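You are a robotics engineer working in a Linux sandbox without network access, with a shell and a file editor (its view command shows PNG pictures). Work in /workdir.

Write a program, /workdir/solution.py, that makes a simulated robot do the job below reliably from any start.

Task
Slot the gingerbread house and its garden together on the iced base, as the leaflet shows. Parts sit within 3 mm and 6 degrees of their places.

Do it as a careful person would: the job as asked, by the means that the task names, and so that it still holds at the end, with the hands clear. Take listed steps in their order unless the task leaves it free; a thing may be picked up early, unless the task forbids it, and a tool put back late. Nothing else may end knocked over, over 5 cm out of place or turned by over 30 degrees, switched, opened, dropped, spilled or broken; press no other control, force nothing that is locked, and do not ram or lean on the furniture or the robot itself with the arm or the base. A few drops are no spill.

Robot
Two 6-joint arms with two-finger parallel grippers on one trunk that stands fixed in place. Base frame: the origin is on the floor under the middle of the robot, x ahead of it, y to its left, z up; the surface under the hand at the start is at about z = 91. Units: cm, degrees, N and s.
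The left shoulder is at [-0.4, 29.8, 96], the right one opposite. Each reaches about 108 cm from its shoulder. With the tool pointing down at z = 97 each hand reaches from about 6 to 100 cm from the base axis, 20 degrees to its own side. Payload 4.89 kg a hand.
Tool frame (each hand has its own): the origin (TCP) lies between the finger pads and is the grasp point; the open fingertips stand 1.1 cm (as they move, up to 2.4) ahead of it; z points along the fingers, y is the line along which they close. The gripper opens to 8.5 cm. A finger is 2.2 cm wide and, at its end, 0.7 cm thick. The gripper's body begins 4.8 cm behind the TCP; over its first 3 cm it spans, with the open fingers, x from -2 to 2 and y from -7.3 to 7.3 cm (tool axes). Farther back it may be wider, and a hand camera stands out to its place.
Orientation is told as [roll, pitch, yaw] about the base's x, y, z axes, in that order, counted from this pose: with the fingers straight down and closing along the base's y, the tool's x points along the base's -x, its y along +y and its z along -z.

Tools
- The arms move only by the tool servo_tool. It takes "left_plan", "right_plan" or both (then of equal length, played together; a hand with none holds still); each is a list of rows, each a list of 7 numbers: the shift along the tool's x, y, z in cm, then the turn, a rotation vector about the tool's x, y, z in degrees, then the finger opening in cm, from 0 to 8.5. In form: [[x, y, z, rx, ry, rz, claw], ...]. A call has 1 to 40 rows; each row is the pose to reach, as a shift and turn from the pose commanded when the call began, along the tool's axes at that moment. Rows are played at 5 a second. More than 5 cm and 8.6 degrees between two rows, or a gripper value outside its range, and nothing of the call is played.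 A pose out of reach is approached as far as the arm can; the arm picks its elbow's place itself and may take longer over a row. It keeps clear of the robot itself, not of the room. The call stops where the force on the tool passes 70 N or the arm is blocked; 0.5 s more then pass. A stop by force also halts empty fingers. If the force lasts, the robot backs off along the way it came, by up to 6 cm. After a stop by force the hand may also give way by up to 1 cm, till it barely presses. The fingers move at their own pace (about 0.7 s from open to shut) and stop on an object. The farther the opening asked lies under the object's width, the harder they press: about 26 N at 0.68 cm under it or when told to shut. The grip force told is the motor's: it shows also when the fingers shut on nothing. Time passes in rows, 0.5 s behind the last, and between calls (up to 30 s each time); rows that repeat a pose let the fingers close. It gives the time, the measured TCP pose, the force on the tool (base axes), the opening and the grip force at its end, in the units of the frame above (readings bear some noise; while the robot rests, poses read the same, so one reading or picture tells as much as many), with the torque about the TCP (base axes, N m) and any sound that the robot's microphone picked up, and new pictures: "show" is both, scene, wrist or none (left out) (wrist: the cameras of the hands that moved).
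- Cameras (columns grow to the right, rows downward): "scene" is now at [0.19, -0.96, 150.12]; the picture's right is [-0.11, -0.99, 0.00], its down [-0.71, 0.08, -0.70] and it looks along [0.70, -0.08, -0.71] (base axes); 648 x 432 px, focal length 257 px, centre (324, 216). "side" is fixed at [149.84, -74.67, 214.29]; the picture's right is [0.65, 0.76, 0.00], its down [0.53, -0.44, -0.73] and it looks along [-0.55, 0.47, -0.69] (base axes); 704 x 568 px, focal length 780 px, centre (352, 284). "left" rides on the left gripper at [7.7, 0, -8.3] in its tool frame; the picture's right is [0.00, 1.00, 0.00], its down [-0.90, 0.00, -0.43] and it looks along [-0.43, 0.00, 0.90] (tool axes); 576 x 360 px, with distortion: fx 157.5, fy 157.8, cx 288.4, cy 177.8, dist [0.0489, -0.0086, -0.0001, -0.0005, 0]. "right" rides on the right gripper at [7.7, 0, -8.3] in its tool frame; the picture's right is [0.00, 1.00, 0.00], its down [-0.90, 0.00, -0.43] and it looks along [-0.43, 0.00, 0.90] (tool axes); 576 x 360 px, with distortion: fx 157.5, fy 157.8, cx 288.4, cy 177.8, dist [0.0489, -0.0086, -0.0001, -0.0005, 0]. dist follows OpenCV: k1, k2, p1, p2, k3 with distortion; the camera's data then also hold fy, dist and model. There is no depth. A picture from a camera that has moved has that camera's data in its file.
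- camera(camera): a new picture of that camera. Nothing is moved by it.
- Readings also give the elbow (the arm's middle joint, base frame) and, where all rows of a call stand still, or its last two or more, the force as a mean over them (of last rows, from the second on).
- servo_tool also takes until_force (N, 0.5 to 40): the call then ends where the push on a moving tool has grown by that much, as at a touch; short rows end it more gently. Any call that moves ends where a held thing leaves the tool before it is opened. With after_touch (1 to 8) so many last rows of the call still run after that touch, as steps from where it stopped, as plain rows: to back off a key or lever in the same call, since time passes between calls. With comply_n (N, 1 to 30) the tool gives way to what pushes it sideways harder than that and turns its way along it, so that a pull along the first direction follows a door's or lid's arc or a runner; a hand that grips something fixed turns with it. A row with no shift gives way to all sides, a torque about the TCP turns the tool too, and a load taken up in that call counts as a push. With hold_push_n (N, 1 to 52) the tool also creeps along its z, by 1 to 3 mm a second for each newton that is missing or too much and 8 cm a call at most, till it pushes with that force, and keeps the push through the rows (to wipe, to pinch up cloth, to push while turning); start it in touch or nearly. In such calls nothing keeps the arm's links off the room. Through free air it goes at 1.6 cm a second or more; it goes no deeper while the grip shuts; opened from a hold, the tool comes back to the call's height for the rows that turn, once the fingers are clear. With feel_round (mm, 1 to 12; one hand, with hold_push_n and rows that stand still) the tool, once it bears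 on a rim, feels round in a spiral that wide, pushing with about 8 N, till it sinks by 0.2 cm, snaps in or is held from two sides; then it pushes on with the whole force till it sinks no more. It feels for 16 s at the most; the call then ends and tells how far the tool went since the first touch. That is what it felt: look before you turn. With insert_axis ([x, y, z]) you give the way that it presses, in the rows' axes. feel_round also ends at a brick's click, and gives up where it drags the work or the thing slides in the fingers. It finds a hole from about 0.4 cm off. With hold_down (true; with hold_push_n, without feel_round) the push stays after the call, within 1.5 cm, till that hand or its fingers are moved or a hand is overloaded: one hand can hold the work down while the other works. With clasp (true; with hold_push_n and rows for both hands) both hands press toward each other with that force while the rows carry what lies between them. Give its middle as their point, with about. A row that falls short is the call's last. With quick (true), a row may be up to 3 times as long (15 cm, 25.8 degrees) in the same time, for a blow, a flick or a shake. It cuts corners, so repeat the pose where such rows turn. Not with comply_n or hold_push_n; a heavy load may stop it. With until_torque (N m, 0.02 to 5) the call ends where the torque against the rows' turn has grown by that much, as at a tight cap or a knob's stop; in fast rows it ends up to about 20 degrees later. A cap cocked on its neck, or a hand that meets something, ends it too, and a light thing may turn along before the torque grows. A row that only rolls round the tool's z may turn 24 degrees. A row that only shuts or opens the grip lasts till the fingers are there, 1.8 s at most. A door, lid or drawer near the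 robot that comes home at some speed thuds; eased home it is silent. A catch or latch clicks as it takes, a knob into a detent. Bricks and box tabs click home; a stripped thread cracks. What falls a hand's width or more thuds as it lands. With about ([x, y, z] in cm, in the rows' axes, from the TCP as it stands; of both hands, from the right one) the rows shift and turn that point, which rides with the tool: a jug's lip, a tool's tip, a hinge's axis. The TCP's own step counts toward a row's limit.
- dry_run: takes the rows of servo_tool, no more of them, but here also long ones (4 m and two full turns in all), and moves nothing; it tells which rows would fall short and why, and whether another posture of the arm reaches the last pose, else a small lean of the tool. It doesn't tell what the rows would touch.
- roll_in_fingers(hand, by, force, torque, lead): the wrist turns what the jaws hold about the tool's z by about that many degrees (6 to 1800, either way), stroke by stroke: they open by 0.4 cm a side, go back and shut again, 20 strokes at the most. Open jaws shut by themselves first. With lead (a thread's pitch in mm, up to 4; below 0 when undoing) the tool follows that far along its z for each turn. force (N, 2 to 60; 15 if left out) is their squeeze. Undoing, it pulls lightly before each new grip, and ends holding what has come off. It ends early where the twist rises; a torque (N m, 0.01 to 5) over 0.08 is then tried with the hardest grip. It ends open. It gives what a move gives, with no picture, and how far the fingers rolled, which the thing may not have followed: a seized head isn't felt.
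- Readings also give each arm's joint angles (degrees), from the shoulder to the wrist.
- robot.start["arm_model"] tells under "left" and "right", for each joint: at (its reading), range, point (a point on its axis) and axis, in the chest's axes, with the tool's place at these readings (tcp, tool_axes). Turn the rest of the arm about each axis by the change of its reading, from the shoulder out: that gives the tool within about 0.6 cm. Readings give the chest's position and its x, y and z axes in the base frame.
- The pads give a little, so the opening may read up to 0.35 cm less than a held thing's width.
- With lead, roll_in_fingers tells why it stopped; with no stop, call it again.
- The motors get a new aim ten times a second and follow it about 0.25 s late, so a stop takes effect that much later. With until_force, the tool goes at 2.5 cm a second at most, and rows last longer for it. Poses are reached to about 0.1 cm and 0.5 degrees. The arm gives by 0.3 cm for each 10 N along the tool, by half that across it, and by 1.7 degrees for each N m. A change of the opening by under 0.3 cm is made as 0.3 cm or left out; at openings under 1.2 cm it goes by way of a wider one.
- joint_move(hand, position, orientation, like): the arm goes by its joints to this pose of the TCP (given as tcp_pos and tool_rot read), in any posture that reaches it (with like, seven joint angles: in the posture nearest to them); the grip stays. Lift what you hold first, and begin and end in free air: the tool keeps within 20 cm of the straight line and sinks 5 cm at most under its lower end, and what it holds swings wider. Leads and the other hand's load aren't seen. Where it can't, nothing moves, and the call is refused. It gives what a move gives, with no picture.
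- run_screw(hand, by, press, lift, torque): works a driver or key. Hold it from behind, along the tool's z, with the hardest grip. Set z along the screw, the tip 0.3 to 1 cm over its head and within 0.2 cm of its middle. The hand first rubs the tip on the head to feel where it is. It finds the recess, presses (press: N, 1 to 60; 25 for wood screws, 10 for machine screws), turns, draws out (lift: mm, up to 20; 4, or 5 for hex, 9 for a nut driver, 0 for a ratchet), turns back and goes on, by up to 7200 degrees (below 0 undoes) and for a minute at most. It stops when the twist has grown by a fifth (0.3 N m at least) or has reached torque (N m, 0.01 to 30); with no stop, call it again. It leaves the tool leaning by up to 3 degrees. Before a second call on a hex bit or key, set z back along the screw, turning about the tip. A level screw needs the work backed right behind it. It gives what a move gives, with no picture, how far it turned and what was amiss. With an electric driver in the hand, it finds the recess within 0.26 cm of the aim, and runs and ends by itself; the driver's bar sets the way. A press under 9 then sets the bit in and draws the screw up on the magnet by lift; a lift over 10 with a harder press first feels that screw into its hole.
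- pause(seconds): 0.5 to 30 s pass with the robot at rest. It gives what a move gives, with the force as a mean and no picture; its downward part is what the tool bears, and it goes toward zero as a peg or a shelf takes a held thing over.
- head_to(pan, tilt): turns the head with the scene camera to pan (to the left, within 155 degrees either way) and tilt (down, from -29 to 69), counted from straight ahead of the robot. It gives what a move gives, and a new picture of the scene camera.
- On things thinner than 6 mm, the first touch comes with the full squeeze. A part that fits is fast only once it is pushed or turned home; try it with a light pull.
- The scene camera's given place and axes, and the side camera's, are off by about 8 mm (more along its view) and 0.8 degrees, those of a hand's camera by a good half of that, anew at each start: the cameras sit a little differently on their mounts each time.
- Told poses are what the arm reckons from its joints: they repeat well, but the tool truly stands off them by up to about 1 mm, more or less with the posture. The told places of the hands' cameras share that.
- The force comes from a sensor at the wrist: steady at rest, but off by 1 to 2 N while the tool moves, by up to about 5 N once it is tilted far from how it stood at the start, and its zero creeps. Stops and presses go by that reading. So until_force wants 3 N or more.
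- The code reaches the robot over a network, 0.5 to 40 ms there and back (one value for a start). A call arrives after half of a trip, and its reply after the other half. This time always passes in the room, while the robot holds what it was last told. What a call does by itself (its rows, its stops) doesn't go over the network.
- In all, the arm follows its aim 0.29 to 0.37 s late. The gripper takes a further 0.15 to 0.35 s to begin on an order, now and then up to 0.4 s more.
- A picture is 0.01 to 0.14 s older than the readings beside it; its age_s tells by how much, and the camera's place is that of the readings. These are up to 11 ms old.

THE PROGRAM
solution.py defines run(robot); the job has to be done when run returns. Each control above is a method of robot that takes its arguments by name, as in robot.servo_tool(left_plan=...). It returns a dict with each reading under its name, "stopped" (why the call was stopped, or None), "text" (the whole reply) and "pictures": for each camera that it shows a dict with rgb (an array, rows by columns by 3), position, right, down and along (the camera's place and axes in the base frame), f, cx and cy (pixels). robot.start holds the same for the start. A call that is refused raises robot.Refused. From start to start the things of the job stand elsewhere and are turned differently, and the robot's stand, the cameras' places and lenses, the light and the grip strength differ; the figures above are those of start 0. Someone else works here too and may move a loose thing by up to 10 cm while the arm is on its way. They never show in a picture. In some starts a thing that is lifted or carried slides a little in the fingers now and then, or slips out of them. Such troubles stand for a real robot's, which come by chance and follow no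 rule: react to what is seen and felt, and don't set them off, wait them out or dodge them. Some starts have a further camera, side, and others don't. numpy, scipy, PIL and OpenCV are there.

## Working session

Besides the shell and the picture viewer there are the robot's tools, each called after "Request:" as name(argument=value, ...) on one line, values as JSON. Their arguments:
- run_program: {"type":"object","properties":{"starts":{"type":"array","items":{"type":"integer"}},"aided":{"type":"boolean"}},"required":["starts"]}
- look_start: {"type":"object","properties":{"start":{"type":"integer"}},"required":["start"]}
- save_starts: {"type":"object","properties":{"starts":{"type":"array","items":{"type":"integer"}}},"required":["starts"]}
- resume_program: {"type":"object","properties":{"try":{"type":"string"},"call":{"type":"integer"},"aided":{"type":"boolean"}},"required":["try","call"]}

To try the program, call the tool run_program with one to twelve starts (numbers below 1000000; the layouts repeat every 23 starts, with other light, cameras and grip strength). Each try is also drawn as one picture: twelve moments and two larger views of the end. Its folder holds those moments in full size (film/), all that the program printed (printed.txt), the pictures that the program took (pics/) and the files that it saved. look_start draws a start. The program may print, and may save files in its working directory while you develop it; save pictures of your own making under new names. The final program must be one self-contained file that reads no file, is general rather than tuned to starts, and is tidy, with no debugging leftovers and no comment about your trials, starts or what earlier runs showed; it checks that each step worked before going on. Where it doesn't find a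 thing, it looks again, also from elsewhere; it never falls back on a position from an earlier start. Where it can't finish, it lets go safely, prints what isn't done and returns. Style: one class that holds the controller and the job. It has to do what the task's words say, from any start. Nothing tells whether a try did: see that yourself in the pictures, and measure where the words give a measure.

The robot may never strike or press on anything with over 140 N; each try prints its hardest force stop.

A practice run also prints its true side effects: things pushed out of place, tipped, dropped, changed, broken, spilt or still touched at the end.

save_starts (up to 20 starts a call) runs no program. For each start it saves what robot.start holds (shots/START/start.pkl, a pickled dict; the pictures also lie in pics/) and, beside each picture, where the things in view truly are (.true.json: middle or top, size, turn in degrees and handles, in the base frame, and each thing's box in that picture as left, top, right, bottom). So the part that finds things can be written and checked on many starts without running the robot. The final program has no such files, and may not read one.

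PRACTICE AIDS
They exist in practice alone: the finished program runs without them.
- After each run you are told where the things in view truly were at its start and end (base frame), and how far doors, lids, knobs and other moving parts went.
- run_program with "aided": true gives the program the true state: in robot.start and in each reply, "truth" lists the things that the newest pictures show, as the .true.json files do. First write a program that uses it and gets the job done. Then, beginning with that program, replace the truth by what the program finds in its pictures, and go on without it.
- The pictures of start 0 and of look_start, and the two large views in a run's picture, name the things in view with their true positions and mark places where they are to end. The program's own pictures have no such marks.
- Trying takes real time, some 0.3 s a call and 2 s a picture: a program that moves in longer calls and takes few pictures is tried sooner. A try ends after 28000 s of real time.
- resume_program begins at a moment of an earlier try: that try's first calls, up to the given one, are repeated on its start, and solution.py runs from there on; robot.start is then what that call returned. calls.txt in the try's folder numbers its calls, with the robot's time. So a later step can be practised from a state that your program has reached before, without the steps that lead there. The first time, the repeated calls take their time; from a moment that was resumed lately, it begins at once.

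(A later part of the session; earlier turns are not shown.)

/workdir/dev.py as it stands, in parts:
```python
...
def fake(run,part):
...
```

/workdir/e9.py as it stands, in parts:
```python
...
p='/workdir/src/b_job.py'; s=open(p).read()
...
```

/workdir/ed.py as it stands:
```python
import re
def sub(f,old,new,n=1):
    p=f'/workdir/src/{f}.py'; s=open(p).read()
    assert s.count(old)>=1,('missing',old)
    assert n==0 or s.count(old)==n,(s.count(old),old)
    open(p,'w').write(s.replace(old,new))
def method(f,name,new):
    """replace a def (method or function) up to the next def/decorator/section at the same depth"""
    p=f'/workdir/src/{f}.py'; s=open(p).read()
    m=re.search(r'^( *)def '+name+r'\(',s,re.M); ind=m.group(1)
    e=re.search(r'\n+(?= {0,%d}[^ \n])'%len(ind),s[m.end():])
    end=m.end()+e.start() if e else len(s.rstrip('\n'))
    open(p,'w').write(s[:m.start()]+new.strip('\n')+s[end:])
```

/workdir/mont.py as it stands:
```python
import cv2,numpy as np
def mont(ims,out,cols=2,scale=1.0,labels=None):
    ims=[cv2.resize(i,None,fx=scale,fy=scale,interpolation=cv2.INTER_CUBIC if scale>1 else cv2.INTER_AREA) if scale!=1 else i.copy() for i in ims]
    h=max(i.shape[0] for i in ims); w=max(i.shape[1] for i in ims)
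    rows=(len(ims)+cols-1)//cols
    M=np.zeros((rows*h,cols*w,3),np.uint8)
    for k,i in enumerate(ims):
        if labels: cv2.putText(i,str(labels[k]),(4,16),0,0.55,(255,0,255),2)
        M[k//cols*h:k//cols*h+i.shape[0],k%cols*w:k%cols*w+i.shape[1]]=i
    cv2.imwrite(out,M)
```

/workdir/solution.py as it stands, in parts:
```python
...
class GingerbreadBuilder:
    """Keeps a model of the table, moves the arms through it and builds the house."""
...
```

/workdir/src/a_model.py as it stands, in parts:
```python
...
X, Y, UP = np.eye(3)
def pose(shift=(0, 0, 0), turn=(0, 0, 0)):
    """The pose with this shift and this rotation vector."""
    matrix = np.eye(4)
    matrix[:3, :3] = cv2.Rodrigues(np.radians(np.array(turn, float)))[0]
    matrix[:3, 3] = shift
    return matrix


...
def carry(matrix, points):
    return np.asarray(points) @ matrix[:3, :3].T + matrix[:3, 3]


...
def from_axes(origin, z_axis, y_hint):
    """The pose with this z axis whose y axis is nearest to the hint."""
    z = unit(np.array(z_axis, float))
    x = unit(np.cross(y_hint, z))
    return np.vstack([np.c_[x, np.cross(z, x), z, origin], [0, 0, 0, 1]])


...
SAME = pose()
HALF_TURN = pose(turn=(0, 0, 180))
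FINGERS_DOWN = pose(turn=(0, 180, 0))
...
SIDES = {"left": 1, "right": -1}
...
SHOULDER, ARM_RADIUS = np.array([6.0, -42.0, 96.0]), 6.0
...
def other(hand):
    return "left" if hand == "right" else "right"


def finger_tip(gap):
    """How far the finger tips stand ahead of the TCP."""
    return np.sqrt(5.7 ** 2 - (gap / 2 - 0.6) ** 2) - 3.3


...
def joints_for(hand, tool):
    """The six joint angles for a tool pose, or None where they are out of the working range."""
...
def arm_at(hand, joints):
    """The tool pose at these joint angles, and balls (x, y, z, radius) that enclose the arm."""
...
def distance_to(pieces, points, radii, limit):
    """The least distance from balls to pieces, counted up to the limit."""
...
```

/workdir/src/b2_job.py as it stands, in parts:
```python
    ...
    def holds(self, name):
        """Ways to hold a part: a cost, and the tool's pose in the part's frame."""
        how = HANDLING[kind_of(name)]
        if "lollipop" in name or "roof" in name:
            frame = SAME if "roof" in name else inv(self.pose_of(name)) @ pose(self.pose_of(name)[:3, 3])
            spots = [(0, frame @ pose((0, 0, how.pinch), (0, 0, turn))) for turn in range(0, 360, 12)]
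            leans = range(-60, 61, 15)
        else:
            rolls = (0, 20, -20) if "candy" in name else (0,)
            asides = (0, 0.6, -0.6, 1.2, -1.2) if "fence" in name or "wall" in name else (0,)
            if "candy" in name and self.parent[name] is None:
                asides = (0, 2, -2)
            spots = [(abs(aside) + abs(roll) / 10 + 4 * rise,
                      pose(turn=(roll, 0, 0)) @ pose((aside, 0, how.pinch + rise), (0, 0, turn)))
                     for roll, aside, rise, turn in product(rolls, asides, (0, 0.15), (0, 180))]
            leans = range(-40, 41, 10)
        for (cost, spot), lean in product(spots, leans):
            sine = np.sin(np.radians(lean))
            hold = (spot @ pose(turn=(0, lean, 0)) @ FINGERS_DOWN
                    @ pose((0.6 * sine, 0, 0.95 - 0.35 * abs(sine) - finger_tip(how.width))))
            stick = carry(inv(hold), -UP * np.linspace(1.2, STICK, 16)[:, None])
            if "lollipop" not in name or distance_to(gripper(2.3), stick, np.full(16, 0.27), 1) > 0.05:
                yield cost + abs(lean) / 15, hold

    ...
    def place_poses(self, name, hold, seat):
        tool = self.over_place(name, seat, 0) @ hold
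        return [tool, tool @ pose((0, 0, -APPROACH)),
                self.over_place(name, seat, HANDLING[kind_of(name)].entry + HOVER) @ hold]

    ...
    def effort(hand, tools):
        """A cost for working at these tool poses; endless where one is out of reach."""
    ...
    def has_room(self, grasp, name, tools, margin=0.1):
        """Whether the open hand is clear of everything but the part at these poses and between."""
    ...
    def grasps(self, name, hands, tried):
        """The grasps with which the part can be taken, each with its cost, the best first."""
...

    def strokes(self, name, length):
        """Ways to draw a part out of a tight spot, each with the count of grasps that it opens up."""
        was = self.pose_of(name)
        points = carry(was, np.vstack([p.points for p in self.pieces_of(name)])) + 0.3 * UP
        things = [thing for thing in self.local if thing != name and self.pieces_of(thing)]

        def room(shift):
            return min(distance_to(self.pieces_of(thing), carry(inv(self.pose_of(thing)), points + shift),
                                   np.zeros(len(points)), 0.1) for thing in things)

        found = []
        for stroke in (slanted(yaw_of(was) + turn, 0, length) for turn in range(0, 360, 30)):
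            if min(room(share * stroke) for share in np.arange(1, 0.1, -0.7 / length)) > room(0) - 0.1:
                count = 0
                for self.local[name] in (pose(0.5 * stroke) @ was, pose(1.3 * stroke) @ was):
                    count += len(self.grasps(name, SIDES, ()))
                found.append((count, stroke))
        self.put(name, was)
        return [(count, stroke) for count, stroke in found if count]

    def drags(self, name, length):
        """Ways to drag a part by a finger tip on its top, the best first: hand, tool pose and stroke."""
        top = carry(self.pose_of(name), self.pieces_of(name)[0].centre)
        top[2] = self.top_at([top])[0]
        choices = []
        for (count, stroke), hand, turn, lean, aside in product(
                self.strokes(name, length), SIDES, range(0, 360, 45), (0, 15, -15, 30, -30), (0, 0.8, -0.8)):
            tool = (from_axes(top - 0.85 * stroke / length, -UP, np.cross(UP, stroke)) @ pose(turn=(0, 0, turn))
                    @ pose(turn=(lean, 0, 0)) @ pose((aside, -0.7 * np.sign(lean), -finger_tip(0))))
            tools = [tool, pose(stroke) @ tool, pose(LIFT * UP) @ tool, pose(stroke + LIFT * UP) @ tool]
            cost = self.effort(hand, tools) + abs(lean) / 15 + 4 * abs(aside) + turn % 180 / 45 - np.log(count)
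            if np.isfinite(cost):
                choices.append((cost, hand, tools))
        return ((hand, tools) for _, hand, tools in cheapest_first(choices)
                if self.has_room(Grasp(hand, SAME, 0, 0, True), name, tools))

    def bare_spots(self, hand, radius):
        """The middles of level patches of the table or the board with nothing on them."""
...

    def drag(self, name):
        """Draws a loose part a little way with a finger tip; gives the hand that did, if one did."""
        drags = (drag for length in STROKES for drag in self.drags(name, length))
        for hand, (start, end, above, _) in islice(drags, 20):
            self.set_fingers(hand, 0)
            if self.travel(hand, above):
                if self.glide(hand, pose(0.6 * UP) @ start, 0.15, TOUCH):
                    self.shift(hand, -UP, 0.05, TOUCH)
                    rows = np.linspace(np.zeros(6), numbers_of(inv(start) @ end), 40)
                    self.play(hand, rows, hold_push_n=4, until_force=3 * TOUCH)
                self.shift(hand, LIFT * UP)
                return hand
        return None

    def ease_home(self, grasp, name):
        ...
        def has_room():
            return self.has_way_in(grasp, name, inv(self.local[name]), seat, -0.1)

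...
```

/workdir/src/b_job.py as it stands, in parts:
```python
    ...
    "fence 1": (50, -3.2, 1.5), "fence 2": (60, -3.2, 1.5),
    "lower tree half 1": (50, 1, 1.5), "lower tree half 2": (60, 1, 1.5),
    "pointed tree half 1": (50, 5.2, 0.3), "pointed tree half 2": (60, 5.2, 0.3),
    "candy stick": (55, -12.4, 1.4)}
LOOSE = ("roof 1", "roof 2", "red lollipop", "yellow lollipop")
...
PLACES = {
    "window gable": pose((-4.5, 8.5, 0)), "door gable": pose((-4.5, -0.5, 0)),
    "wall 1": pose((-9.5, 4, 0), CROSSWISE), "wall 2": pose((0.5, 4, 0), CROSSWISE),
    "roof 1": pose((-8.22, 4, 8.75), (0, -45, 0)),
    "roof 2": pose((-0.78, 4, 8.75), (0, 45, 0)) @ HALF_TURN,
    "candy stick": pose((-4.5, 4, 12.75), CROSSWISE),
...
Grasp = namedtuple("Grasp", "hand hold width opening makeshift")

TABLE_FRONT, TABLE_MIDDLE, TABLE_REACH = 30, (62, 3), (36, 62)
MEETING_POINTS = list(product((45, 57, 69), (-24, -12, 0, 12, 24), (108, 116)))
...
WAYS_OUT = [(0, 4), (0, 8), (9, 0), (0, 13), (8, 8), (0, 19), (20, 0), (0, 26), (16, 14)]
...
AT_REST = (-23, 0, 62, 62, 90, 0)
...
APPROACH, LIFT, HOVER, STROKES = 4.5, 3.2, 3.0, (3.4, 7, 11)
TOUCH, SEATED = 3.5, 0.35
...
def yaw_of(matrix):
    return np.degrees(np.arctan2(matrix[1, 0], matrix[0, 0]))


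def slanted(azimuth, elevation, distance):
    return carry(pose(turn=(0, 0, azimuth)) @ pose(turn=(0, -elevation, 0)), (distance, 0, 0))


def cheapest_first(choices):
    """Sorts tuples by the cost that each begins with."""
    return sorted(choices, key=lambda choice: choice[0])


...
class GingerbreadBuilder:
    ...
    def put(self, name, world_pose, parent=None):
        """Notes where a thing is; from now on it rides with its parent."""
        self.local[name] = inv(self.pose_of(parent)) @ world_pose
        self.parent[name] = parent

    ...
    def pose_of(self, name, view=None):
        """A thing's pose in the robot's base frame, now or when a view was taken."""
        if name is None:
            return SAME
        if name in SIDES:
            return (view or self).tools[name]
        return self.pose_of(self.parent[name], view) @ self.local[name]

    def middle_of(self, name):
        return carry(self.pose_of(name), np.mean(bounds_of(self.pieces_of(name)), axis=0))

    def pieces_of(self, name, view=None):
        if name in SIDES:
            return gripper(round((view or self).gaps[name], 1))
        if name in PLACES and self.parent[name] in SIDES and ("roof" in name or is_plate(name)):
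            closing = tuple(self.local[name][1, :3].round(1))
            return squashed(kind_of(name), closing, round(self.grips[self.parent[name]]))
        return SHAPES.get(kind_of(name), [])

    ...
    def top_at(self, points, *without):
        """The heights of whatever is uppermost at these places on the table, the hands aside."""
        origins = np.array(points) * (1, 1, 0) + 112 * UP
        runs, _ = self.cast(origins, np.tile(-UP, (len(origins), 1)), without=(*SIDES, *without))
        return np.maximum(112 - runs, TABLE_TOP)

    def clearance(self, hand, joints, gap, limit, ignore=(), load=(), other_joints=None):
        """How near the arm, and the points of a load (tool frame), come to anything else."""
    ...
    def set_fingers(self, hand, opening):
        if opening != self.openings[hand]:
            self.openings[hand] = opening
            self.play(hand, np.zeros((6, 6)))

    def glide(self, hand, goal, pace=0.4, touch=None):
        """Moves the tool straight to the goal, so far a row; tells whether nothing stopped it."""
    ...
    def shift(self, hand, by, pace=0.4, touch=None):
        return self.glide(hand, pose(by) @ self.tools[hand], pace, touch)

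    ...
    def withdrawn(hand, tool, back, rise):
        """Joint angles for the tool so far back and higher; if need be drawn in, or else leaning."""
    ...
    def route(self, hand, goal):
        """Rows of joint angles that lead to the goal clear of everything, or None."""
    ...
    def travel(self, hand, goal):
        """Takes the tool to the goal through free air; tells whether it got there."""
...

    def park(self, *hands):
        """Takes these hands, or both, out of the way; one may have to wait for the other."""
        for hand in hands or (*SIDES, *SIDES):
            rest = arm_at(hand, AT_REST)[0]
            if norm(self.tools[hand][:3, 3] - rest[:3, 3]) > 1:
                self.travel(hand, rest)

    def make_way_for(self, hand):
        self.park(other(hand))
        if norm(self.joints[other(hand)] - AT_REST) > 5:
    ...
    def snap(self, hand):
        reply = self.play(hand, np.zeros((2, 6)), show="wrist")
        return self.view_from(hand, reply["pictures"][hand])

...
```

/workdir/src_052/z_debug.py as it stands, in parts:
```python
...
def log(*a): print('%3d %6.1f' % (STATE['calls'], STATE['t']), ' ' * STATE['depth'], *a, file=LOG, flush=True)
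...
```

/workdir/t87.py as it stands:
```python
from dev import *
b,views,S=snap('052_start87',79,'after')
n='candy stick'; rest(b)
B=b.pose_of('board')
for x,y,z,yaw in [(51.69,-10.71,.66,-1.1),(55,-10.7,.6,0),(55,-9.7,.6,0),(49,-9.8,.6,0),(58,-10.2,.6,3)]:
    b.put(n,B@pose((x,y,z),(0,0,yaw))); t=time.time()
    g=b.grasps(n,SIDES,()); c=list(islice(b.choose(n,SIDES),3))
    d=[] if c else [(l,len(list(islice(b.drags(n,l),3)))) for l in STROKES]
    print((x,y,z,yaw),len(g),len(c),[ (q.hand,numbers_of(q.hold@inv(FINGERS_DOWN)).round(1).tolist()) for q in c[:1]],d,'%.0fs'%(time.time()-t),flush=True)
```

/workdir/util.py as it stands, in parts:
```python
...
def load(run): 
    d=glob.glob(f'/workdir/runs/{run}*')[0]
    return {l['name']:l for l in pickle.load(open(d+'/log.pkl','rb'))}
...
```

```bash
cd /workdir && for f in runs/04[0-5]_*/log.txt runs/052_*/log.txt; do a=$(grep -c "FAILED to \[ 52.3" $f); b=$(grep -c "FAILED" $f); [ $b -gt 0 ] && echo -n "$(basename $(dirname $f)):$a/$b "; done; echo; sed -n '/        for attempt in range(250)/,/    def travel/p' src/b_job.py; cat > t97.py <<'EOF'
from dev import *
b,views,S=snap('052_start97',93,'after')
print({h:(b.joints[h].round(),b.tools[h][:3,3]) for h in SIDES})
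n='lower tree half 2'; b.put(n,b.pose_of('base')@PLACES[n],'base')
b.tools['right']=b.place_poses(n,inv(S['after'][0][n]),SAME)[1]
for seat in (SAME,HALF_TURN):
    T=b.place_poses(n,inv(S['after'][0][n]),seat)[1]; j=joints_for('right',T)
    if j is not None and abs(j[5]+67)<10: b.tools['right']=T; b.joints['right']=j
b.openings={'left':2,'right':2}
print({h:(b.joints[h].round(),b.tools[h][:3,3]) for h in SIDES})
for h in SIDES:
    print(h,b.clearance(h,b.joints[h],2,5),[(m,round(float(b.clearance(h,b.joints[h],2,5,[k for k in [*b.local,other(h)] if k!=m])),2)) for m in [other(h),'base','roof 1','roof 2','candy stick',n,'board','none']])
    print(b.route(h,arm_at(h,AT_REST)[0]) is not None)
pickle.dump((b.local,b.parent,b.tools,b.joints),open('t97.pkl','wb'))
EOF
timeout 300 python3 t97.py
```

```text
040_start24:4/4 040_start28:3/5 040_start30:0/1 040_start31:0/12 040_start33:1/5 040_start35:0/2 040_start37:0/2 040_start38:0/1 040_start40:0/6 040_start42:1/2 041_start48:2/3 041_start49:0/9 041_start50:0/15 041_start52:2/7 041_start59:2/5 041_start62:0/3 041_start63:0/5 041_start66:0/2 041_start67:0/19 042_start68:0/7 042_start69:0/2 042_start70:4/4 042_start72:0/13 042_start73:0/13 042_start74:0/8 042_start77:0/12 042_start79:0/6 042_start85:0/1 045_start101:0/1 045_start86:0/11 045_start89:0/3 045_start90:0/17 045_start91:0/8 045_start92:0/1 045_start95:0/3 045_start99:0/1 052_start100:0/12 052_start102:0/4 052_start104:0/2 052_start105:4/7 052_start106:0/2 052_start87:0/1 052_start900058:0/3 052_start93:4/7 052_start94:2/8 052_start96:0/13 052_start97:21/43 052_start98:2/6 
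        for attempt in range(250):
            if attempt == 1:
                lengths[:, [not is_clear(joints) for joints in stops]] = np.inf
            before = dijkstra(lengths, indices=0, return_predecessors=True)[1]
            path = [1]
            while path[0] > 0:
                path.insert(0, before[path[0]])
            if path[0] < 0:
                break
            legs = list(zip(path, path[1:]))
            closed = next((leg for leg in legs if not is_open(*leg)), None)
            if closed is None:
                return [joints for a, b in legs for joints in self.leg(hand, stops[a], stops[b])] + [last]
            lengths[closed] = np.inf
        return None

    def travel(self, hand, goal):
{'left': (array([ 66.,  24.,  99., 105., 146., -95.]), array([35.02, -5.84, 98.03])), 'right': (array([ 31.,  14.,  90., 103.,  90., -67.]), array([ 49.02,  -0.55, 104.18]))}
{'left': (array([ 66.,  24.,  99., 105., 146., -95.]), array([35.02, -5.84, 98.03])), 'right': (array([ 31.,  13.,  87.,  99.,  90., -67.]), array([ 48.99,  -0.59, 106.99]))}
left 4.294762307035967 [('right', 5.0), ('base', 4.73), ('roof 1', 5.0), ('roof 2', 5.0), ('candy stick', 5.0), ('lower tree half 2', 5.0), ('board', 5.0), ('none', 5.0)]
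False
right 2.521144094121837 [('left', 5.0), ('base', 5.0), ('roof 1', 5.0), ('roof 2', 5.0), ('candy stick', 5.0), ('lower tree half 2', 2.52), ('board', 5.0), ('none', 5.0)]
False
```

```bash
cd /workdir && cat > t97b.py <<'EOF'
from dev import *
def mkb():
    b=fake('052_start97','pointed tree half 1')
    b.local,b.parent,b.tools,b.joints=pickle.load(open('t97.pkl','rb')); return b
b=mkb()
for h in SIDES: print(h,arm_at(h,b.joints[h])[1][::3,:3].round().tolist())
for h in SIDES:
  for way in WAYS_OUT:
    b=mkb(); t=time.time()
    ok=any(b.travel(h,arm_at(h,j)[0]) for j in b.withdrawn(h,b.tools[h],*way))
    print(h,way,ok,ok and b.route(other(h),arm_at(other(h),AT_REST)[0]) is not None,'%.1f'%(time.time()-t),flush=True)
EOF
timeout 400 python3 t97b.py; sed -n '/    def viewpoints/,/    def look_round/p' src/b_job.py
```

```text
    def viewpoints(self, hand, point, offsets, roll=None, clear_to=4, postures=()):
        """Tool poses from which the hand sees the point from about one of the offsets, the best first.

        The line of sight has to be free up to `clear_to` from the point. The hand also keeps
        clear of the postures that the other arm is going to take.
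        """
        wish = np.r_[self.joints[hand][:5], self.joints[hand][5] if roll is None else roll]
        mount = pose(-self.local[hand + " camera"][:3, 3])
        choices = []
        for offset in np.array(offsets, float):
            ways = np.array([unit(offset), *[way for way in SKY if angle(way, offset) < 55]])
            free = self.cast(point + norm(offset) * ways, -ways, without=[hand])[0] > norm(offset) - clear_to
            for way, farther, turn in product(ways[free], (1, 1.3, 1.7), range(0, 360, 45)):
                tool = (from_axes(point + way * norm(offset) * farther, -way, (0.1, 1, 0))
                        @ pose(turn=(0, 0, turn)) @ mount)
                joints = joints_for(hand, tool)
                if joints is not None:
                    choices.append((angle(way, offset) / 14 + 5 * farther + strain(joints) / 2
                                    + norm(joints - wish) / 90, joints, tool))
        for _, joints, tool in cheapest_first(choices)[:300]:
            if all(self.clearance(hand, joints, self.openings[hand], 3, other_joints=at) >= 3
                   for at in (None, *postures)):
                yield tool

    def look(self, hand, *sight, **options):
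        """A list of one view from one of the viewpoints; empty if there is no way to any."""
        tools = islice(self.viewpoints(hand, *sight, **options), 8)
        return [self.snap(hand)] if any(self.travel(hand, tool) for tool in tools) else []

    def look_round(self, point, azimuths, distance, elevation):Traceback (most recent call last):
  File "/workdir/t97b.py", line 5, in <module>
    b=mkb()
  File "/workdir/t97b.py", line 3, in mkb
    b=fake('052_start97','pointed tree half 1')
  File "/workdir/dev.py", line 60, in fake
    b=GingerbreadBuilder(Fake(start(int(d.split('start')[-1])))); b.local,b.parent,b.tints=dict(local),dict(parent),tints
                              ~~~~~^^^^^^^^^^^^^^^^^^^^^^^^^^^
  File "/workdir/util.py", line 12, in start
    def start(s): return pickle.load(open(f'/workdir/shots/{s}/start.pkl','rb'))
                                     ~~~~^^^^^^^^^^^^^^^^^^^^^^^^^^^^^^^^^^^^^^
FileNotFoundError: [Errno 2] No such file or directory: '/workdir/shots/97/start.pkl'
```

```bash
cd /workdir && sed -i "s|b=GingerbreadBuilder(Fake(start(int(d.split('start')\[-1\]))));|b=GingerbreadBuilder(Fake(start(0)));|" dev.py && timeout 400 python3 t97b.py
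```

```text
left [[-5.0, 33.0, 105.0], [-3.0, 29.0, 115.0], [-1.0, 25.0, 125.0], [1.0, 21.0, 135.0], [7.0, 24.0, 135.0], [13.0, 27.0, 135.0], [17.0, 18.0, 129.0], [21.0, 8.0, 122.0], [25.0, -1.0, 116.0], [24.0, -5.0, 114.0], [14.0, -9.0, 114.0], [17.0, -15.0, 112.0], [20.0, -17.0, 110.0]]
right [[1.0, -29.0, 106.0], [3.0, -28.0, 116.0], [5.0, -27.0, 127.0], [7.0, -26.0, 137.0], [11.0, -31.0, 137.0], [14.0, -37.0, 137.0], [24.0, -31.0, 136.0], [34.0, -25.0, 134.0], [44.0, -19.0, 132.0], [46.0, -14.0, 131.0], [40.0, -6.0, 131.0], [46.0, -2.0, 131.0], [49.0, -1.0, 129.0]]
left (0, 4) True False 2.8
left (0, 8) True True 1.1
left (9, 0) True False 1.5
left (0, 13) True True 0.9
left (8, 8) True False 1.3
left (0, 19) True True 0.9
left (20, 0) True False 2.2
left (0, 26) False False 1.1
left (16, 14) True False 3.6
right (0, 4) True False 2.3
right (0, 8) True False 2.6
right (9, 0) True False 2.7
right (0, 13) True False 2.8
right (8, 8) True False 2.8
right (0, 19) True False 2.4
right (20, 0) True False 2.5
right (0, 26) True False 2.0
right (16, 14) True False 1.7
```

```bash
cd /workdir && cat > t97c.py <<'EOF'
from dev import *
b=fake('052_start97','pointed tree half 1')
b.local,b.parent,b.tools,b.joints=pickle.load(open('t97.pkl','rb'))
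for h in SIDES:
  print(h,ARM_RADIUS)
  for j in np.linspace(b.joints[h],AT_REST,11):
    al=[*b.local,other(h)]
    c={m:round(float(b.clearance(h,j,2,9,[k for k in al if k!=m])),1) for m in [*al,'arm']}
    m=min(c,key=c.get)
    print(j.round(),'arm',c['arm'],m,c[m])
EOF
timeout 400 python3 t97c.py; sed -n '/^def arm_at/,/^def shoulder_of/p' src/a_model.py; grep -n "JOINT_RANGE =" -A2 src/a_model.py
```

```text
left 6.0
[ 66.  24.  99. 105. 146. -95.] arm 5.3 table 4.3
[ 57.  21.  95. 101. 140. -85.] arm 1.6 right 0.3
[ 48.  19.  92.  97. 135. -76.] arm -2.9 right -3.4
[ 39.  16.  88.  92. 129. -66.] arm -8.2 table -8.2
[ 30.  14.  84.  88. 124. -57.] arm -11.8 table -11.8
[ 21.  12.  80.  84. 118. -47.] arm -2.5 table -2.5
[ 12.   9.  77.  79. 112. -38.] arm 6.9 table 6.9
[  4.   7.  73.  75. 107. -28.] arm 9.0 table 8.9
[ -5.   5.  69.  71. 101. -19.] arm 9.0 table 9.0
[-14.   2.  66.  66.  96.  -9.] arm 9.0 table 9.0
[-23.   0.  62.  62.  90.   0.] arm 9.0 table 9.0
right 6.0
[ 31.  13.  87.  99.  90. -67.] arm 5.3 lower tree half 2 2.5
[ 26.  11.  84.  96.  90. -61.] arm 4.5 table 4.5
[ 20.  10.  82.  92.  90. -54.] arm 3.8 table 3.8
[ 15.   9.  79.  88.  90. -47.] arm 3.0 table 3.0
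[  9.   8.  77.  84.  90. -40.] arm 2.4 table 2.4
[  4.   6.  74.  81.  90. -34.] arm 1.8 table 1.8
[ -1.   5.  72.  77.  90. -27.] arm 1.3 table 1.3
[ -7.   4.  69.  73.  90. -20.] arm 0.8 table 0.8
[-12.   3.  67.  69.  90. -13.] arm 0.4 table 0.4
[-18.   1.  64.  66.  90.  -7.] arm 0.1 table 0.1
[-23.   0.  62.  62.  90.   0.] arm -0.1 table -0.1
def arm_at(hand, joints):
    """The tool pose at these joint angles, and balls (x, y, z, radius) that enclose the arm."""
    swing, lift, elbow, pitch, tilt, roll = np.radians(joints)
    ahead = np.array([np.cos(swing), np.sin(swing), 0])
    aside = np.array([-ahead[1], ahead[0], 0])
    upper, fore, link = (np.sin(a) * ahead + np.cos(a) * UP
                         for a in (lift, lift + elbow, lift + elbow - pitch + np.pi / 2))
    bend = SHOULDER + UPPER_ARM * upper
    end = bend + FOREARM * fore
    corner = end + SIDE_STEP * aside
    wrist = corner + WRIST_STEP * link
    z = np.cos(tilt) * aside + np.sin(tilt) * np.cross(aside, link)
    x = -np.cos(roll) * link - np.sin(roll) * np.cross(z, link)
    tool = np.vstack([np.c_[x, np.cross(z, x), z, wrist + HAND_LENGTH * z], [0, 0, 0, 1]])
    spine = [SHOULDER + SIDE_STEP * aside + 10 * upper, bend + SIDE_STEP * aside,
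             bend, end, corner, wrist, wrist + 5 * z]
    centres = np.vstack([np.linspace(a, b, int(norm(b - a) / 4) + 2)
                         for a, b in zip(spine, spine[1:])])
    return mirrored(tool, hand), np.c_[centres * (1, -SIDES[hand], 1), np.full(len(centres), ARM_RADIUS)]


# ---------------------------------------------------------------- rays and distances

def bounds_of(pieces):
    return np.min([p.low for p in pieces], axis=0), np.max([p.high for p in pieces], axis=0)


def distance_to(pieces, points, radii, limit):
    """The least distance from balls to pieces, counted up to the limit."""
    low, high = bounds_of(pieces)
    near = np.maximum(points - high, low - points).max(1) - radii < limit
    points, radii = points[near], radii[near]
    for p in pieces if near.any() else ():
        limit = min(limit, ((points @ p.planes[:, :3].T + p.planes[:, 3]).max(1) - radii).min())
    return limit


def hits(p, origins, rays):
    """The rays (unit vectors) that hit a piece, and how far they run."""
    to_centre = p.centre - origins
    along = np.maximum(np.einsum("ij,ij->i", rays, to_centre), 0)
    near = np.flatnonzero(np.einsum("ij,ij->i", to_centre, to_centre) - along ** 2 < p.radius ** 2)
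    if not len(near):
        return near, np.zeros(0)
    slopes = rays[near] @ p.planes[:, :3].T + 1e-12
    runs = -(origins[near] @ p.planes[:, :3].T + p.planes[:, 3]) / slopes
    enter = np.where(slopes < 0, runs, -np.inf).max(1)
    leave = np.where(slopes > 0, runs, np.inf).min(1)
    hit = (enter < leave) & (enter > 0)
    return near[hit], enter[hit]


# ---------------------------------------------------------------- pictures

GAMMA = 2.2
ACROSS_STICK = np.linspace(-0.7, 0.7, 15)


def project(lens, points):
    """Array coordinates (column, row) of points that are given in the camera's frame."""
    depth = np.maximum(points[..., 2], 1e-3)
    x, y = points[..., 0] / depth, points[..., 1] / depth
    k1, k2, p1, p2, _ = lens.get("dist", np.zeros(5))
    square = np.minimum(x * x + y * y, 5)
    scale = 1 + square * (k1 + k2 * square)
    column = x * scale + 2 * p1 * x * y + p2 * (square + 2 * x * x)
    row = y * scale + p1 * (square + 2 * y * y) + 2 * p2 * x * y
    return np.stack([lens["cx"] + lens["f"] * column,
                     lens["cy"] + lens.get("fy", lens["f"]) * row], -1) - 0.5


def sample(image, pixels):
    """The image's values at a two-dimensional array of pixels; 0 outside it."""
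    pixels = np.clip(pixels, -9, 9999).astype(np.float32)
    return cv2.remap(image, pixels[..., 0], pixels[..., 1], cv2.INTER_LINEAR)


def colour_maps(image):
    """For each telling colour, how much each pixel looks like it (0 to 1)."""
    logs = np.log(cv2.GaussianBlur(image, (0, 0), 0.7) + 4)
    warm, sunny = logs[..., 0] - logs[..., 1], logs[..., 1] - logs[..., 2]
    light = logs[..., 1] - np.percentile(logs[..., 1], 90)
    around = cv2.morphologyEx(logs, cv2.MORPH_CLOSE, np.ones((13, 13)))
    white = ramp(around[..., 0] - around[..., 2], 0.3, 0.15) * ramp(
        around[..., 1] - np.percentile(logs[..., 1], 90), -0.7, -0.4)

    def without_icing(share):
        return cv2.morphologyEx(share, cv2.MORPH_CLOSE, np.ones((7, 7)))

    return {
        "ginger": without_icing(ramp(warm, 0.28, 0.42) * ramp(sunny - 0.35 * warm, 0, 0.15)
                                * ramp(sunny - warm, 0.75, 0.5)),
        "green": without_icing(ramp(warm, -0.15, -0.4) * ramp(sunny, 0.2, 0.4)),
        "pink": ramp(warm, 0.1, 0.2) * ramp(warm, 0.7, 0.5) * ramp(sunny, 0.08, -0.02)
        * ramp(light, -1.3, -0.9),
        "red": ramp(warm, 0.4, 0.7) * ramp(sunny - 0.35 * warm, 0.1, -0.05),
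        "yellow": ramp(sunny - warm, 0.4, 0.7) * ramp(warm, -0.05, 0.08) * ramp(light, -1.4, -1),
        "hole": ramp(around[..., 1] - logs[..., 1], 0.12, 0.6) * white,
        "white": white * ramp(around[..., 1] - logs[..., 1], 0.3, 0.1)}


def find_edges(image, pixels, normals, colours, reach):
    """Looks along each normal for the step from the first of its two colours to the second.

    Gives how far from the pixel the step lies, and whether there is one.
    """
    half = int(np.clip(reach, 3, 7))
    places = np.arange(-2 * reach - 7, 2 * reach + 8) / 2
    profiles = sample(image, pixels[:, None] + places[:, None] * normals[:, None])
    soften = np.eye(3) - 0.22
    expected = (LOG_COLOUR[colours[:, 1]] - LOG_COLOUR[colours[:, 0]]) @ soften
    expected -= np.isin(colours, ANY_BRIGHTNESS).any(1, keepdims=True) * expected.mean(1, keepdims=True)
    size = norm(expected, axis=1, keepdims=True) + 1e-6
    sums = np.cumsum(np.log(profiles + 6) @ soften, axis=1)
    sums = np.concatenate([np.zeros_like(sums[:, :1]), sums], axis=1)
    at = np.arange(7, len(places) - 7)
    steps = (sums[:, at + half + 1] - sums[:, at + 1] - sums[:, at] + sums[:, at - half]) / half
    strength = np.where(size > 0.15, np.einsum("nmc,nc->nm", steps, expected) / size ** 2,
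                        norm(steps, axis=2) / 0.12)
    peaks = np.zeros(strength.shape, bool)
    peaks[:, 1:-1] = (strength[:, 1:-1] >= strength[:, :-2]) & (strength[:, 1:-1] > strength[:, 2:])
    merit = peaks * np.minimum(strength, 0.8 + 0.1 * strength) * (1 - 0.4 * (places[at] / reach) ** 2)
    best = merit.argmax(1)
    rows = np.arange(len(best))
    window = profiles[rows[:, None], at[best][:, None] + np.arange(-5, 6)] ** GAMMA
    rises = np.maximum(np.einsum("nmc,nc->nm", np.diff(window, axis=1),
                                 window[:, -1] - window[:, 0]), 1e-6) ** 2
    offsets = places[at[best]] + rises @ np.linspace(-2.25, 2.25, 10) / rises.sum(1)
    return offsets, peaks[rows, best] & (strength[rows, best] > 0.25)


def stick_patterns():
    """Orthogonal profiles across a stick: two for what lies behind it, two for its shading."""
    fine = np.linspace(-0.27, 0.27, 28)
    blur = np.exp(-0.5 * ((ACROSS_STICK[:, None] - fine) / 0.11) ** 2)
    return np.linalg.qr(np.c_[ACROSS_STICK ** 0, ACROSS_STICK, blur.sum(1), blur @ fine], "complete")[0]


def stick_likeness(profiles):
    """How much colour profiles look like that of a white stick, be it lit or in shade (0 to 1)."""
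    power = ((np.swapaxes(profiles, -1, -2) @ stick_patterns()) ** 2).sum(-2)
    stick = power[..., 2:4].sum(-1)
    colourless = ramp(np.ptp(profiles[..., len(ACROSS_STICK) // 2, :], axis=-1), 0.45, 0.28)
    return colourless * stick / (stick + 0.5 * power[..., 1] + 4 * power[..., 4:].sum(-1) + 0.02)


def solve(errors, spread, start):
    """The numbers that make the pixel errors small, robustly, and lie about `spread` from 0."""
    numbers = np.array(start, float)
    for width in (3, 1.5, 0.8, 0.5, 0.5):
        now = errors(numbers)
        slopes = np.stack([errors(numbers + 1e-3 * e) - now for e in np.eye(len(numbers))], 1) * 1e3
        weighted = slopes.T * (1.5 / (1 + (now / width) ** 2))
        numbers -= np.linalg.solve(weighted @ slopes + np.diag(spread ** -2.0),
                                   weighted @ now + numbers / spread ** 2)
    return numbers
224:JOINT_RANGE = np.array([(-24.5, 110), (-60, 100), (16, 150), (-55, 260), (22, 158), (-168, 168)])
225-STEPS = np.array([0.1, 0.1, 0.1, 0.5, 0.5, 0.5])  # the arm moves by whole steps of this size
226-
```

```bash
cd /workdir && grep -A8 "def middle_of" src/b_job.py; grep -B2 -A4 " drag roof" runs/035_start15/log.txt | grep "drag\|recognise" | cut -c1-130; cat > e1.py <<'EOF'
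from ed import *
sub('b_job','for at in (None, *postures)):','for at in (None, AT_REST, *postures)):')
method('b_job','park','''
    def park(self, *hands):
        """Takes these hands, or both, out of the way; one may have to wait or rise for the other."""
        for turn, hand in enumerate(hands or 4 * list(SIDES)):
            rest = arm_at(hand, AT_REST)[0]
            if norm(self.tools[hand][:3, 3] - rest[:3, 3]) > 1 and not self.travel(hand, rest) and turn > 1:
                for joints in islice(self.withdrawn(hand, self.tools[hand], 0, 8), 1):
                    self.travel(hand, arm_at(hand, joints)[0])
''')
method('b2_job','strokes','''
    def strokes(self, name, length):
        """Ways to move a part out of a tight spot, each with the count of grasps that it opens up."""
        was, points = self.pose_of(name), self.points_of(name) + 0.3 * UP
        things = [thing for thing in self.local if thing != name and self.pieces_of(thing)]

        def room(shift):
            return min(distance_to(self.pieces_of(thing), carry(inv(self.pose_of(thing)), points + shift),
                                   np.zeros(len(points)), 0.1) for thing in things)

        found = []
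        for way in (slanted(yaw_of(was) + turn, 0, 1) for turn in range(0, 360, 30)):
            if min(room(far * way) for far in np.arange(length, 0.5, -0.7)) > room(0) - 0.1:
                count = 0
                for self.local[name] in (pose(0.5 * length * way) @ was, pose(1.3 * length * way) @ was):
                    count += len(self.grasps(name, SIDES, ()))
                found.append((count, way))
        self.put(name, was)
        return [(count, way) for count, way in found if count]

    def stroke_ends(self, name, way, length):
        """From where to where the finger tips go to roll a part from above, or else push it from behind."""
        middle, points = self.middle_of(name), self.points_of(name)
        if "lollipop" in name or "candy" in name and abs(way @ self.pose_of(name)[:3, 0]) < 0.6:
            start = np.r_[middle[:2], self.top_at([middle])[0] - 0.4] - 0.85 * way
            return start, start + length * way
        in_line = points[abs((points - middle) @ np.cross(UP, way)) < 1.5] - middle
        rear = np.r_[middle[:2], points[:, 2].min() + 0.35] + (in_line @ way).min() * way
        return rear - 1.6 * way, rear + (length - 0.9) * way
''')
method('b2_job','drags','''
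    def drags(self, name, length):
        """Ways to move a part with the tips of shut fingers, the best first: a hand and its tool's poses."""
        choices = []
        for count, way in self.strokes(name, length):
            ends = self.stroke_ends(name, way, length)
            for hand, turn, lean, aside in product(SIDES, range(0, 360, 45), (0, 15, -15, 30, -30),
                                                   (0, 0.7, -0.7)):
                tool = (from_axes(aside * np.cross(UP, way), -UP, np.cross(UP, way)) @ pose(turn=(0, 0, turn))
                        @ pose(turn=(lean, 0, 0)) @ pose((0, -0.7 * np.sign(lean), -finger_tip(0))))
                tools = [pose(end + rise * UP) @ tool for rise in (0, LIFT) for end in ends]
                cost = self.effort(hand, tools) + abs(lean) / 15 + 4 * abs(aside) + turn % 180 / 45
                if np.isfinite(cost):
                    choices.append((cost - np.log(count), hand, tools))
        return ((hand, tools) for _, hand, tools in cheapest_first(choices)
                if self.has_room(Grasp(hand, SAME, 0, 0, True), name, tools))
''')
method('b2_job','drag','''
    def drag(self, name):
        """Moves a loose part a little way with the finger tips; gives the hand that did, if one did."""
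        drags = (drag for length in STROKES for drag in self.drags(name, length))
        for hand, (start, end, above, _) in islice(drags, 20):
            self.set_fingers(hand, 0)
            if self.travel(hand, above):
                if self.glide(hand, pose(UP) @ start, 0.15, TOUCH):
                    self.shift(hand, -UP, 0.05, TOUCH)
                    self.shift(hand, (end - start)[:3, 3], 0.1, 2 * TOUCH)
                self.shift(hand, LIFT * UP)
                return hand
        return None
''')
sub('b_job','''    def middle_of(self''','''    def points_of(self, name):
        return carry(self.pose_of(name), np.vstack([p.points for p in self.pieces_of(name)]))

    def middle_of(self''')
EOF
python3 e1.py; grep -n "np.vstack(\[p.points" src/*.py; grep -n -B2 "def points_of" src/b_job.py; timeout 550 python3 t87.py
```

```text
    def middle_of(self, name):
        return carry(self.pose_of(name), np.mean(bounds_of(self.pieces_of(name)), axis=0))

    def pieces_of(self, name, view=None):
        if name in SIDES:
            return gripper(round((view or self).gaps[name], 1))
        if name in PLACES and self.parent[name] in SIDES and ("roof" in name or is_plate(name)):
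            closing = tuple(self.local[name][1, :3].round(1))
            return squashed(kind_of(name), closing, round(self.grips[self.parent[name]]))
415 1418.6   drag roof 1 right F [ 0.49  0.11 -0.97] (20s)
421 1438.8   recognise#15 roof 1 True mid [ 41.82 -14.16  92.06] yaw -85.9 tilt 179.3 [0.79, 0.89, 0.67] 
427 1494.5   drag roof 1 right F [ 0.22  0.44 -0.51] (22s)
433 1511.9   recognise#17 roof 1 True mid [ 35.64 -13.13  92.04] yaw 94.5 tilt 179.5 [1.0, 0.75, 0.87] 
src/b_job.py:195:        return carry(self.pose_of(name), np.vstack([p.points for p in self.pieces_of(name)]))
src/b_job.py:456:        points = np.vstack([p.points for p in pieces])
192-        return self.pose_of(self.parent[name], view) @ self.local[name]
193-
194:    def points_of(self, name):
(51.69, -10.71, 0.66, -1.1) 0 0 [] [(3.4, 0), (7, 0), (11, 0)] 14s
(55, -10.7, 0.6, 0) 0 0 [] [(3.4, 0), (7, 0), (11, 0)] 35s
(55, -9.7, 0.6, 0) 0 0 [] [(3.4, 0), (7, 0), (11, 0)] 33s
(49, -9.8, 0.6, 0) 0 0 [] [(3.4, 0), (7, 0), (11, 0)] 27s
(58, -10.2, 0.6, 3) 0 0 [] [(3.4, 0), (7, 0), (11, 0)] 28s
```

```bash
cd /workdir && cat > t87b.py <<'EOF'
from dev import *
b,views,S=snap('052_start87',79,'after')
n='candy stick'; rest(b)
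B=b.pose_of('board')
for y in (-10.8,-10.7,-10.5,-10.3,-10.0,-9.7):
    b.put(n,B@pose((55,y,.6))); out=[]
    for opening,roll,rise,lean in product((1.5,1.7),(10,15,20,25,30,35,40),(0,.15,.3,.45),(0,)):
        best=-9
        for sg in (1,-1):
            hold=pose(turn=(sg*roll,0,0))@pose((0,0,.68+rise))@FINGERS_DOWN@pose((0,0,.95-finger_tip(1.2)))
            j=joints_for('right',b.pose_of(n)@hold)
            if j is not None: best=max(best,b.clearance('right',j,opening,1,[n]))
        out.append((round(float(best),2),opening,roll,rise))
    print(y,sorted(out)[::-1][:3],[o for o in sorted(out)[::-1] if o[3]<.2][:2])
EOF
timeout 300 python3 t87b.py
```

```text
-10.8 [(0.17, 1.5, 20, 0.45), (0.14, 1.5, 25, 0.45), (0.11, 1.7, 20, 0.45)] [(-0.05, 1.5, 20, 0.15), (-0.08, 1.7, 20, 0.15)]
-10.7 [(0.14, 1.5, 25, 0.45), (0.11, 1.5, 20, 0.45), (0.1, 1.7, 25, 0.45)] [(-0.09, 1.7, 20, 0.15), (-0.11, 1.5, 20, 0.15)]
-10.5 [(0.14, 1.5, 25, 0.45), (0.1, 1.7, 25, 0.45), (0.05, 1.5, 20, 0.45)] [(-0.13, 1.5, 25, 0.15), (-0.17, 1.7, 25, 0.15)]
-10.3 [(0.02, 1.5, 30, 0.45), (-0.01, 1.5, 25, 0.45), (-0.02, 1.7, 30, 0.45)] [(-0.13, 1.5, 25, 0.15), (-0.22, 1.7, 25, 0.15)]
-10.0 [(-0.15, 1.5, 35, 0.45), (-0.21, 1.5, 40, 0.45), (-0.23, 1.7, 35, 0.45)] [(-0.34, 1.5, 35, 0.15), (-0.38, 1.5, 30, 0.15)]
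-9.7 [(-0.36, 1.5, 40, 0.45), (-0.43, 1.7, 40, 0.45), (-0.45, 1.5, 35, 0.45)] [(-0.55, 1.5, 40, 0.15), (-0.62, 1.5, 35, 0.15)]
```

```bash
cd /workdir && cat > e1.py <<'EOF'
from ed import *
sub('b2_job','''            start = np.r_[middle[:2], self.top_at([middle])[0] - 0.4] - 0.85 * way
''','''            axle = carry(self.pose_of(name), self.pieces_of(name)[0].centre)
            start = np.r_[axle[:2], self.top_at([axle])[0] - 0.4] - 0.85 * way
''')
method('b2_job','drags','''
    def drags(self, name, length):
        """Ways to move a part with the finger tips, the best first: a grasp and the tool's poses."""
        choices = []
        for count, way in self.strokes(name, length):
            ends, across = self.stroke_ends(name, way, length), np.cross(UP, way)
            for hand, (opening, lean, edge), turn, aside in product(SIDES, FINGER_TIPS, range(0, 360, 45),
                                                                    (0, 0.35, -0.35, 0.7, -0.7)):
                tool = (from_axes(aside * across, -UP, across) @ pose(turn=(0, 0, turn))
                        @ pose(turn=(lean, 0, 0)) @ pose((0, -edge, -finger_tip(opening))))
                tools = [pose(end + rise * UP) @ tool for rise in (0, LIFT) for end in ends]
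                cost = self.effort(hand, tools) + opening + abs(lean) / 15 + 4 * abs(aside) + turn % 180 / 45
                if np.isfinite(cost):
                    choices.append((cost - np.log(count), Grasp(hand, SAME, 0, opening, True), tools))
        return ((grasp, tools) for _, grasp, tools in cheapest_first(choices)
                if self.has_room(grasp, name, tools))
''')
method('b2_job','drag','''
    def drag(self, name):
        """Moves a loose part a little way with the finger tips; gives the hand that did, if one did."""
        drags = (drag for length in STROKES for drag in self.drags(name, length))
        for (hand, _, _, opening, _), (start, end, above, _) in islice(drags, 20):
            self.set_fingers(hand, opening)
            if self.travel(hand, above):
                if self.glide(hand, pose(UP) @ start, 0.15, TOUCH):
                    self.shift(hand, -UP, 0.05, TOUCH)
                    self.shift(hand, (end - start)[:3, 3], 0.1, 2 * TOUCH)
                self.shift(hand, LIFT * UP)
                return hand
        return None
''')
sub('b_job','''TABLE_FRONT, TABLE_MIDDLE''','''# Ways to touch a part with both finger tips or one: the opening, the hand's lean, and where along the
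# closing line it touches.
FINGER_TIPS = [(0, 0, 0), (0, 15, 0.7), (0, -15, -0.7), (0, 30, 0.7), (0, -30, -0.7), (4, 0, 2.35), (4, 0, -2.35)]

TABLE_FRONT, TABLE_MIDDLE''')
sub('b2_job','asides = (0, 2, -2)','asides = (0, 1.5, -1.5, 3, -3)')
EOF
python3 e1.py; sed -i 's/d=\[\] if c else .*/d=[] if c else [(q.hand,q.opening,(inv(B)@T[0])[:3,3].round(1).tolist(),(inv(B)@T[1])[:3,3].round(1).tolist()) for q,T in islice((x for l in STROKES for x in b.drags(n,l)),1)]/' t87.py;  timeout 550 python3 t87.py
```

```text
(51.69, -10.71, 0.66, -1.1) 0 0 [] [('right', 4, [58.7, -13.2, 2.6], [51.0, -13.0, 2.6])] 18s
(55, -10.7, 0.6, 0) 0 0 [] [('right', 4, [62.1, -13.1, 2.6], [54.4, -13.1, 2.6])] 28s
(55, -9.7, 0.6, 0) 0 0 [] [('right', 4, [62.1, -12.8, 2.6], [54.4, -12.8, 2.6])] 29s
(49, -9.8, 0.6, 0) 0 0 [] [('right', 4, [56.1, -12.9, 2.6], [52.0, -12.9, 2.6])] 17s
(58, -10.2, 0.6, 3) 0 0 [] [('right', 4, [51.1, -13.3, 2.6], [58.7, -12.9, 2.6])] 27s
```

```bash
cd /workdir && ./mks 052_start87 79 "candy stick" 366; cat >> solution.py <<'EOF'
_asm2 = GingerbreadBuilder.assemble
GingerbreadBuilder.assemble = lambda s, n: _asm2(s, n) if n == 'candy stick' else True
GingerbreadBuilder.inspect = lambda s: []
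ATTEMPTS = 5
EOF
```

```text
{'left': 3.6, 'right': 2.4}
```

Request:
resume_program(try="052_start87", call=366, aided=true)

```text
start 87: the program ran to its end; ended at 1503 s after 60 calls; force stops 0; side effects: none; picture: runs/055_start87/film.png
truly, at the start (base frame, cm): iced base middle [56.8, 12.1, 93.4], turned 11.0 degrees; window gable middle [81.9, 37.4, 99.1], turned -93.0 degrees; door gable middle [77.5, 37.6, 99.1], turned -93.0 degrees; gingerbread wall middle [73.0, 37.9, 95.5], turned -93.0 degrees; gingerbread roof middle [50.1, 39.2, 93.3], turned -156.0 degrees; gingerbread wall middle [68.5, 38.2, 95.5], turned -93.0 degrees; gingerbread roof middle [45.1, -14.8, 93.1], turned 154.0 degrees; candy stick middle [61.9, -16.6, 93.6], turned -3.0 degrees; lower tree half middle [75.6, -12.3, 96.9], turned -93.0 degrees; lower tree half middle [75.0, -22.3, 96.9], turned -93.0 degrees; pointed tree half middle [79.8, -12.6, 97.4], turned -93.0 degrees; pointed tree half middle [79.2, -22.6, 97.4], turned -93.0 degrees; gingerbread fence middle [71.4, -12.1, 94.8], turned -93.0 degrees; gingerbread fence middle [70.8, -22.1, 94.8], turned -93.0 degrees; red lollipop middle [80.3, 12.0, 93.0], turned -99.0 degrees; yellow lollipop middle [84.2, 4.4, 92.5], turned -85.0 degrees
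truly, at the end (base frame, cm): iced base middle [56.8, 12.1, 93.4], turned 11.0 degrees; window gable middle [50.7, 19.6, 100.0], turned 11.0 degrees; door gable middle [52.4, 10.8, 100.0], turned 11.0 degrees; gingerbread wall middle [56.5, 16.1, 97.6], turned 101.0 degrees; gingerbread roof middle [55.9, 16.2, 104.0], turned 11.0 degrees; gingerbread wall middle [46.6, 14.3, 97.6], turned 101.0 degrees; gingerbread roof middle [47.2, 14.2, 104.0], turned -169.0 degrees; candy stick middle [51.5, 15.3, 107.3], turned -169.0 degrees; lower tree half middle [75.6, -12.3, 96.9], turned -93.0 degrees; lower tree half middle [75.0, -22.3, 96.9], turned -93.0 degrees; pointed tree half middle [79.8, -12.6, 97.4], turned -93.0 degrees; pointed tree half middle [79.2, -22.6, 97.4], turned -93.0 degrees; gingerbread fence middle [71.4, -12.1, 94.8], turned -93.0 degrees; gingerbread fence middle [70.8, -22.1, 94.8], turned -93.0 degrees; red lollipop middle [80.3, 12.0, 93.0], turned -99.0 degrees; yellow lollipop middle [84.2, 4.4, 92.5], turned -85.0 degrees
The house and its garden are complete.
cpu 33
```

```bash
cd /workdir && cut -c1-220 runs/055_start87/log.txt | grep -v "scan#\|recognise_base" | sed 's/  */ /g' | head -50
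```

```text
373 1285.6 recognise#1 candy stick True mid [ 63.77 -13.36 92.83] yaw 85.5 tilt 15.1 [0.58, 0.67, 0.71] 
374 1291.5 reach_for candy stick NO GRASP 
375 1307.2 set_fingers right ask 4.00 gap 3.99 grip 0.1 
382 1343.9 drag candy stick right F [ 0.57 -0.2 -0.97] (11s)
388 1362.9 tumble candy stick 0.37 0.73 mid [64.49 -6.14 92.8 ] yaw 86.3 tilt 162.9 
388 1362.9 recognise#3 candy stick True mid [64.49 -6.14 92.8 ] yaw 86.3 tilt 0.8 [0.76, 0.68, 0.78] 
394 1388.7 recognise#5 candy stick True mid [64.5 -6.15 92.85] yaw 86.2 tilt 14.8 [0.72, 0.58, 0.66] 
400 1419.3 set_fingers left ask 1.00 gap 1.19 grip 5.7 
400 1419.3 take candy stick left True gap 1.19 grip 5.7 lean 5 joints [ 27. 40. 63. 98. 88. -67.] F [-0.21 0.02 0.78] 
408 1446.5 measure_held#7 candy stick True slip [ 0.01 0. 0.11 -0.14 -0.32 -0.48] [0.68, 0.52, 0.72] 
411 1453.4 measure_held#9 candy stick True slip [ 0.01 0. 0.09 -0.44 -0.12 -0.08] [0.38, 0.74] 
412 1455.8 align left candy stick foot [-0.01 -0.02 0.09] turn [ 0.18 -0.01 -0.22] F [-0.1 -0.11 0.53] 
413 1460.8 lower candy stick height -0.07 F [ 0.66 -0.44 1.14] grip 4.8 
417 1468.5 let_go candy stick base off place [ 0.06 0.06 -0.07 0.18 0.01 -0.21] 
417 1468.5 place candy stick True lean 1 joints [ 14. 2. 89. 90. 90. -65.] (5s)
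424 1491.8 recognise#11 candy stick True off place [ 0.11 0.02 -0.02 -0.47 0.03 0.05] [0.74, 0.73, 0.78] 
424 1491.8 assemble candy stick ==== True (32s)
```

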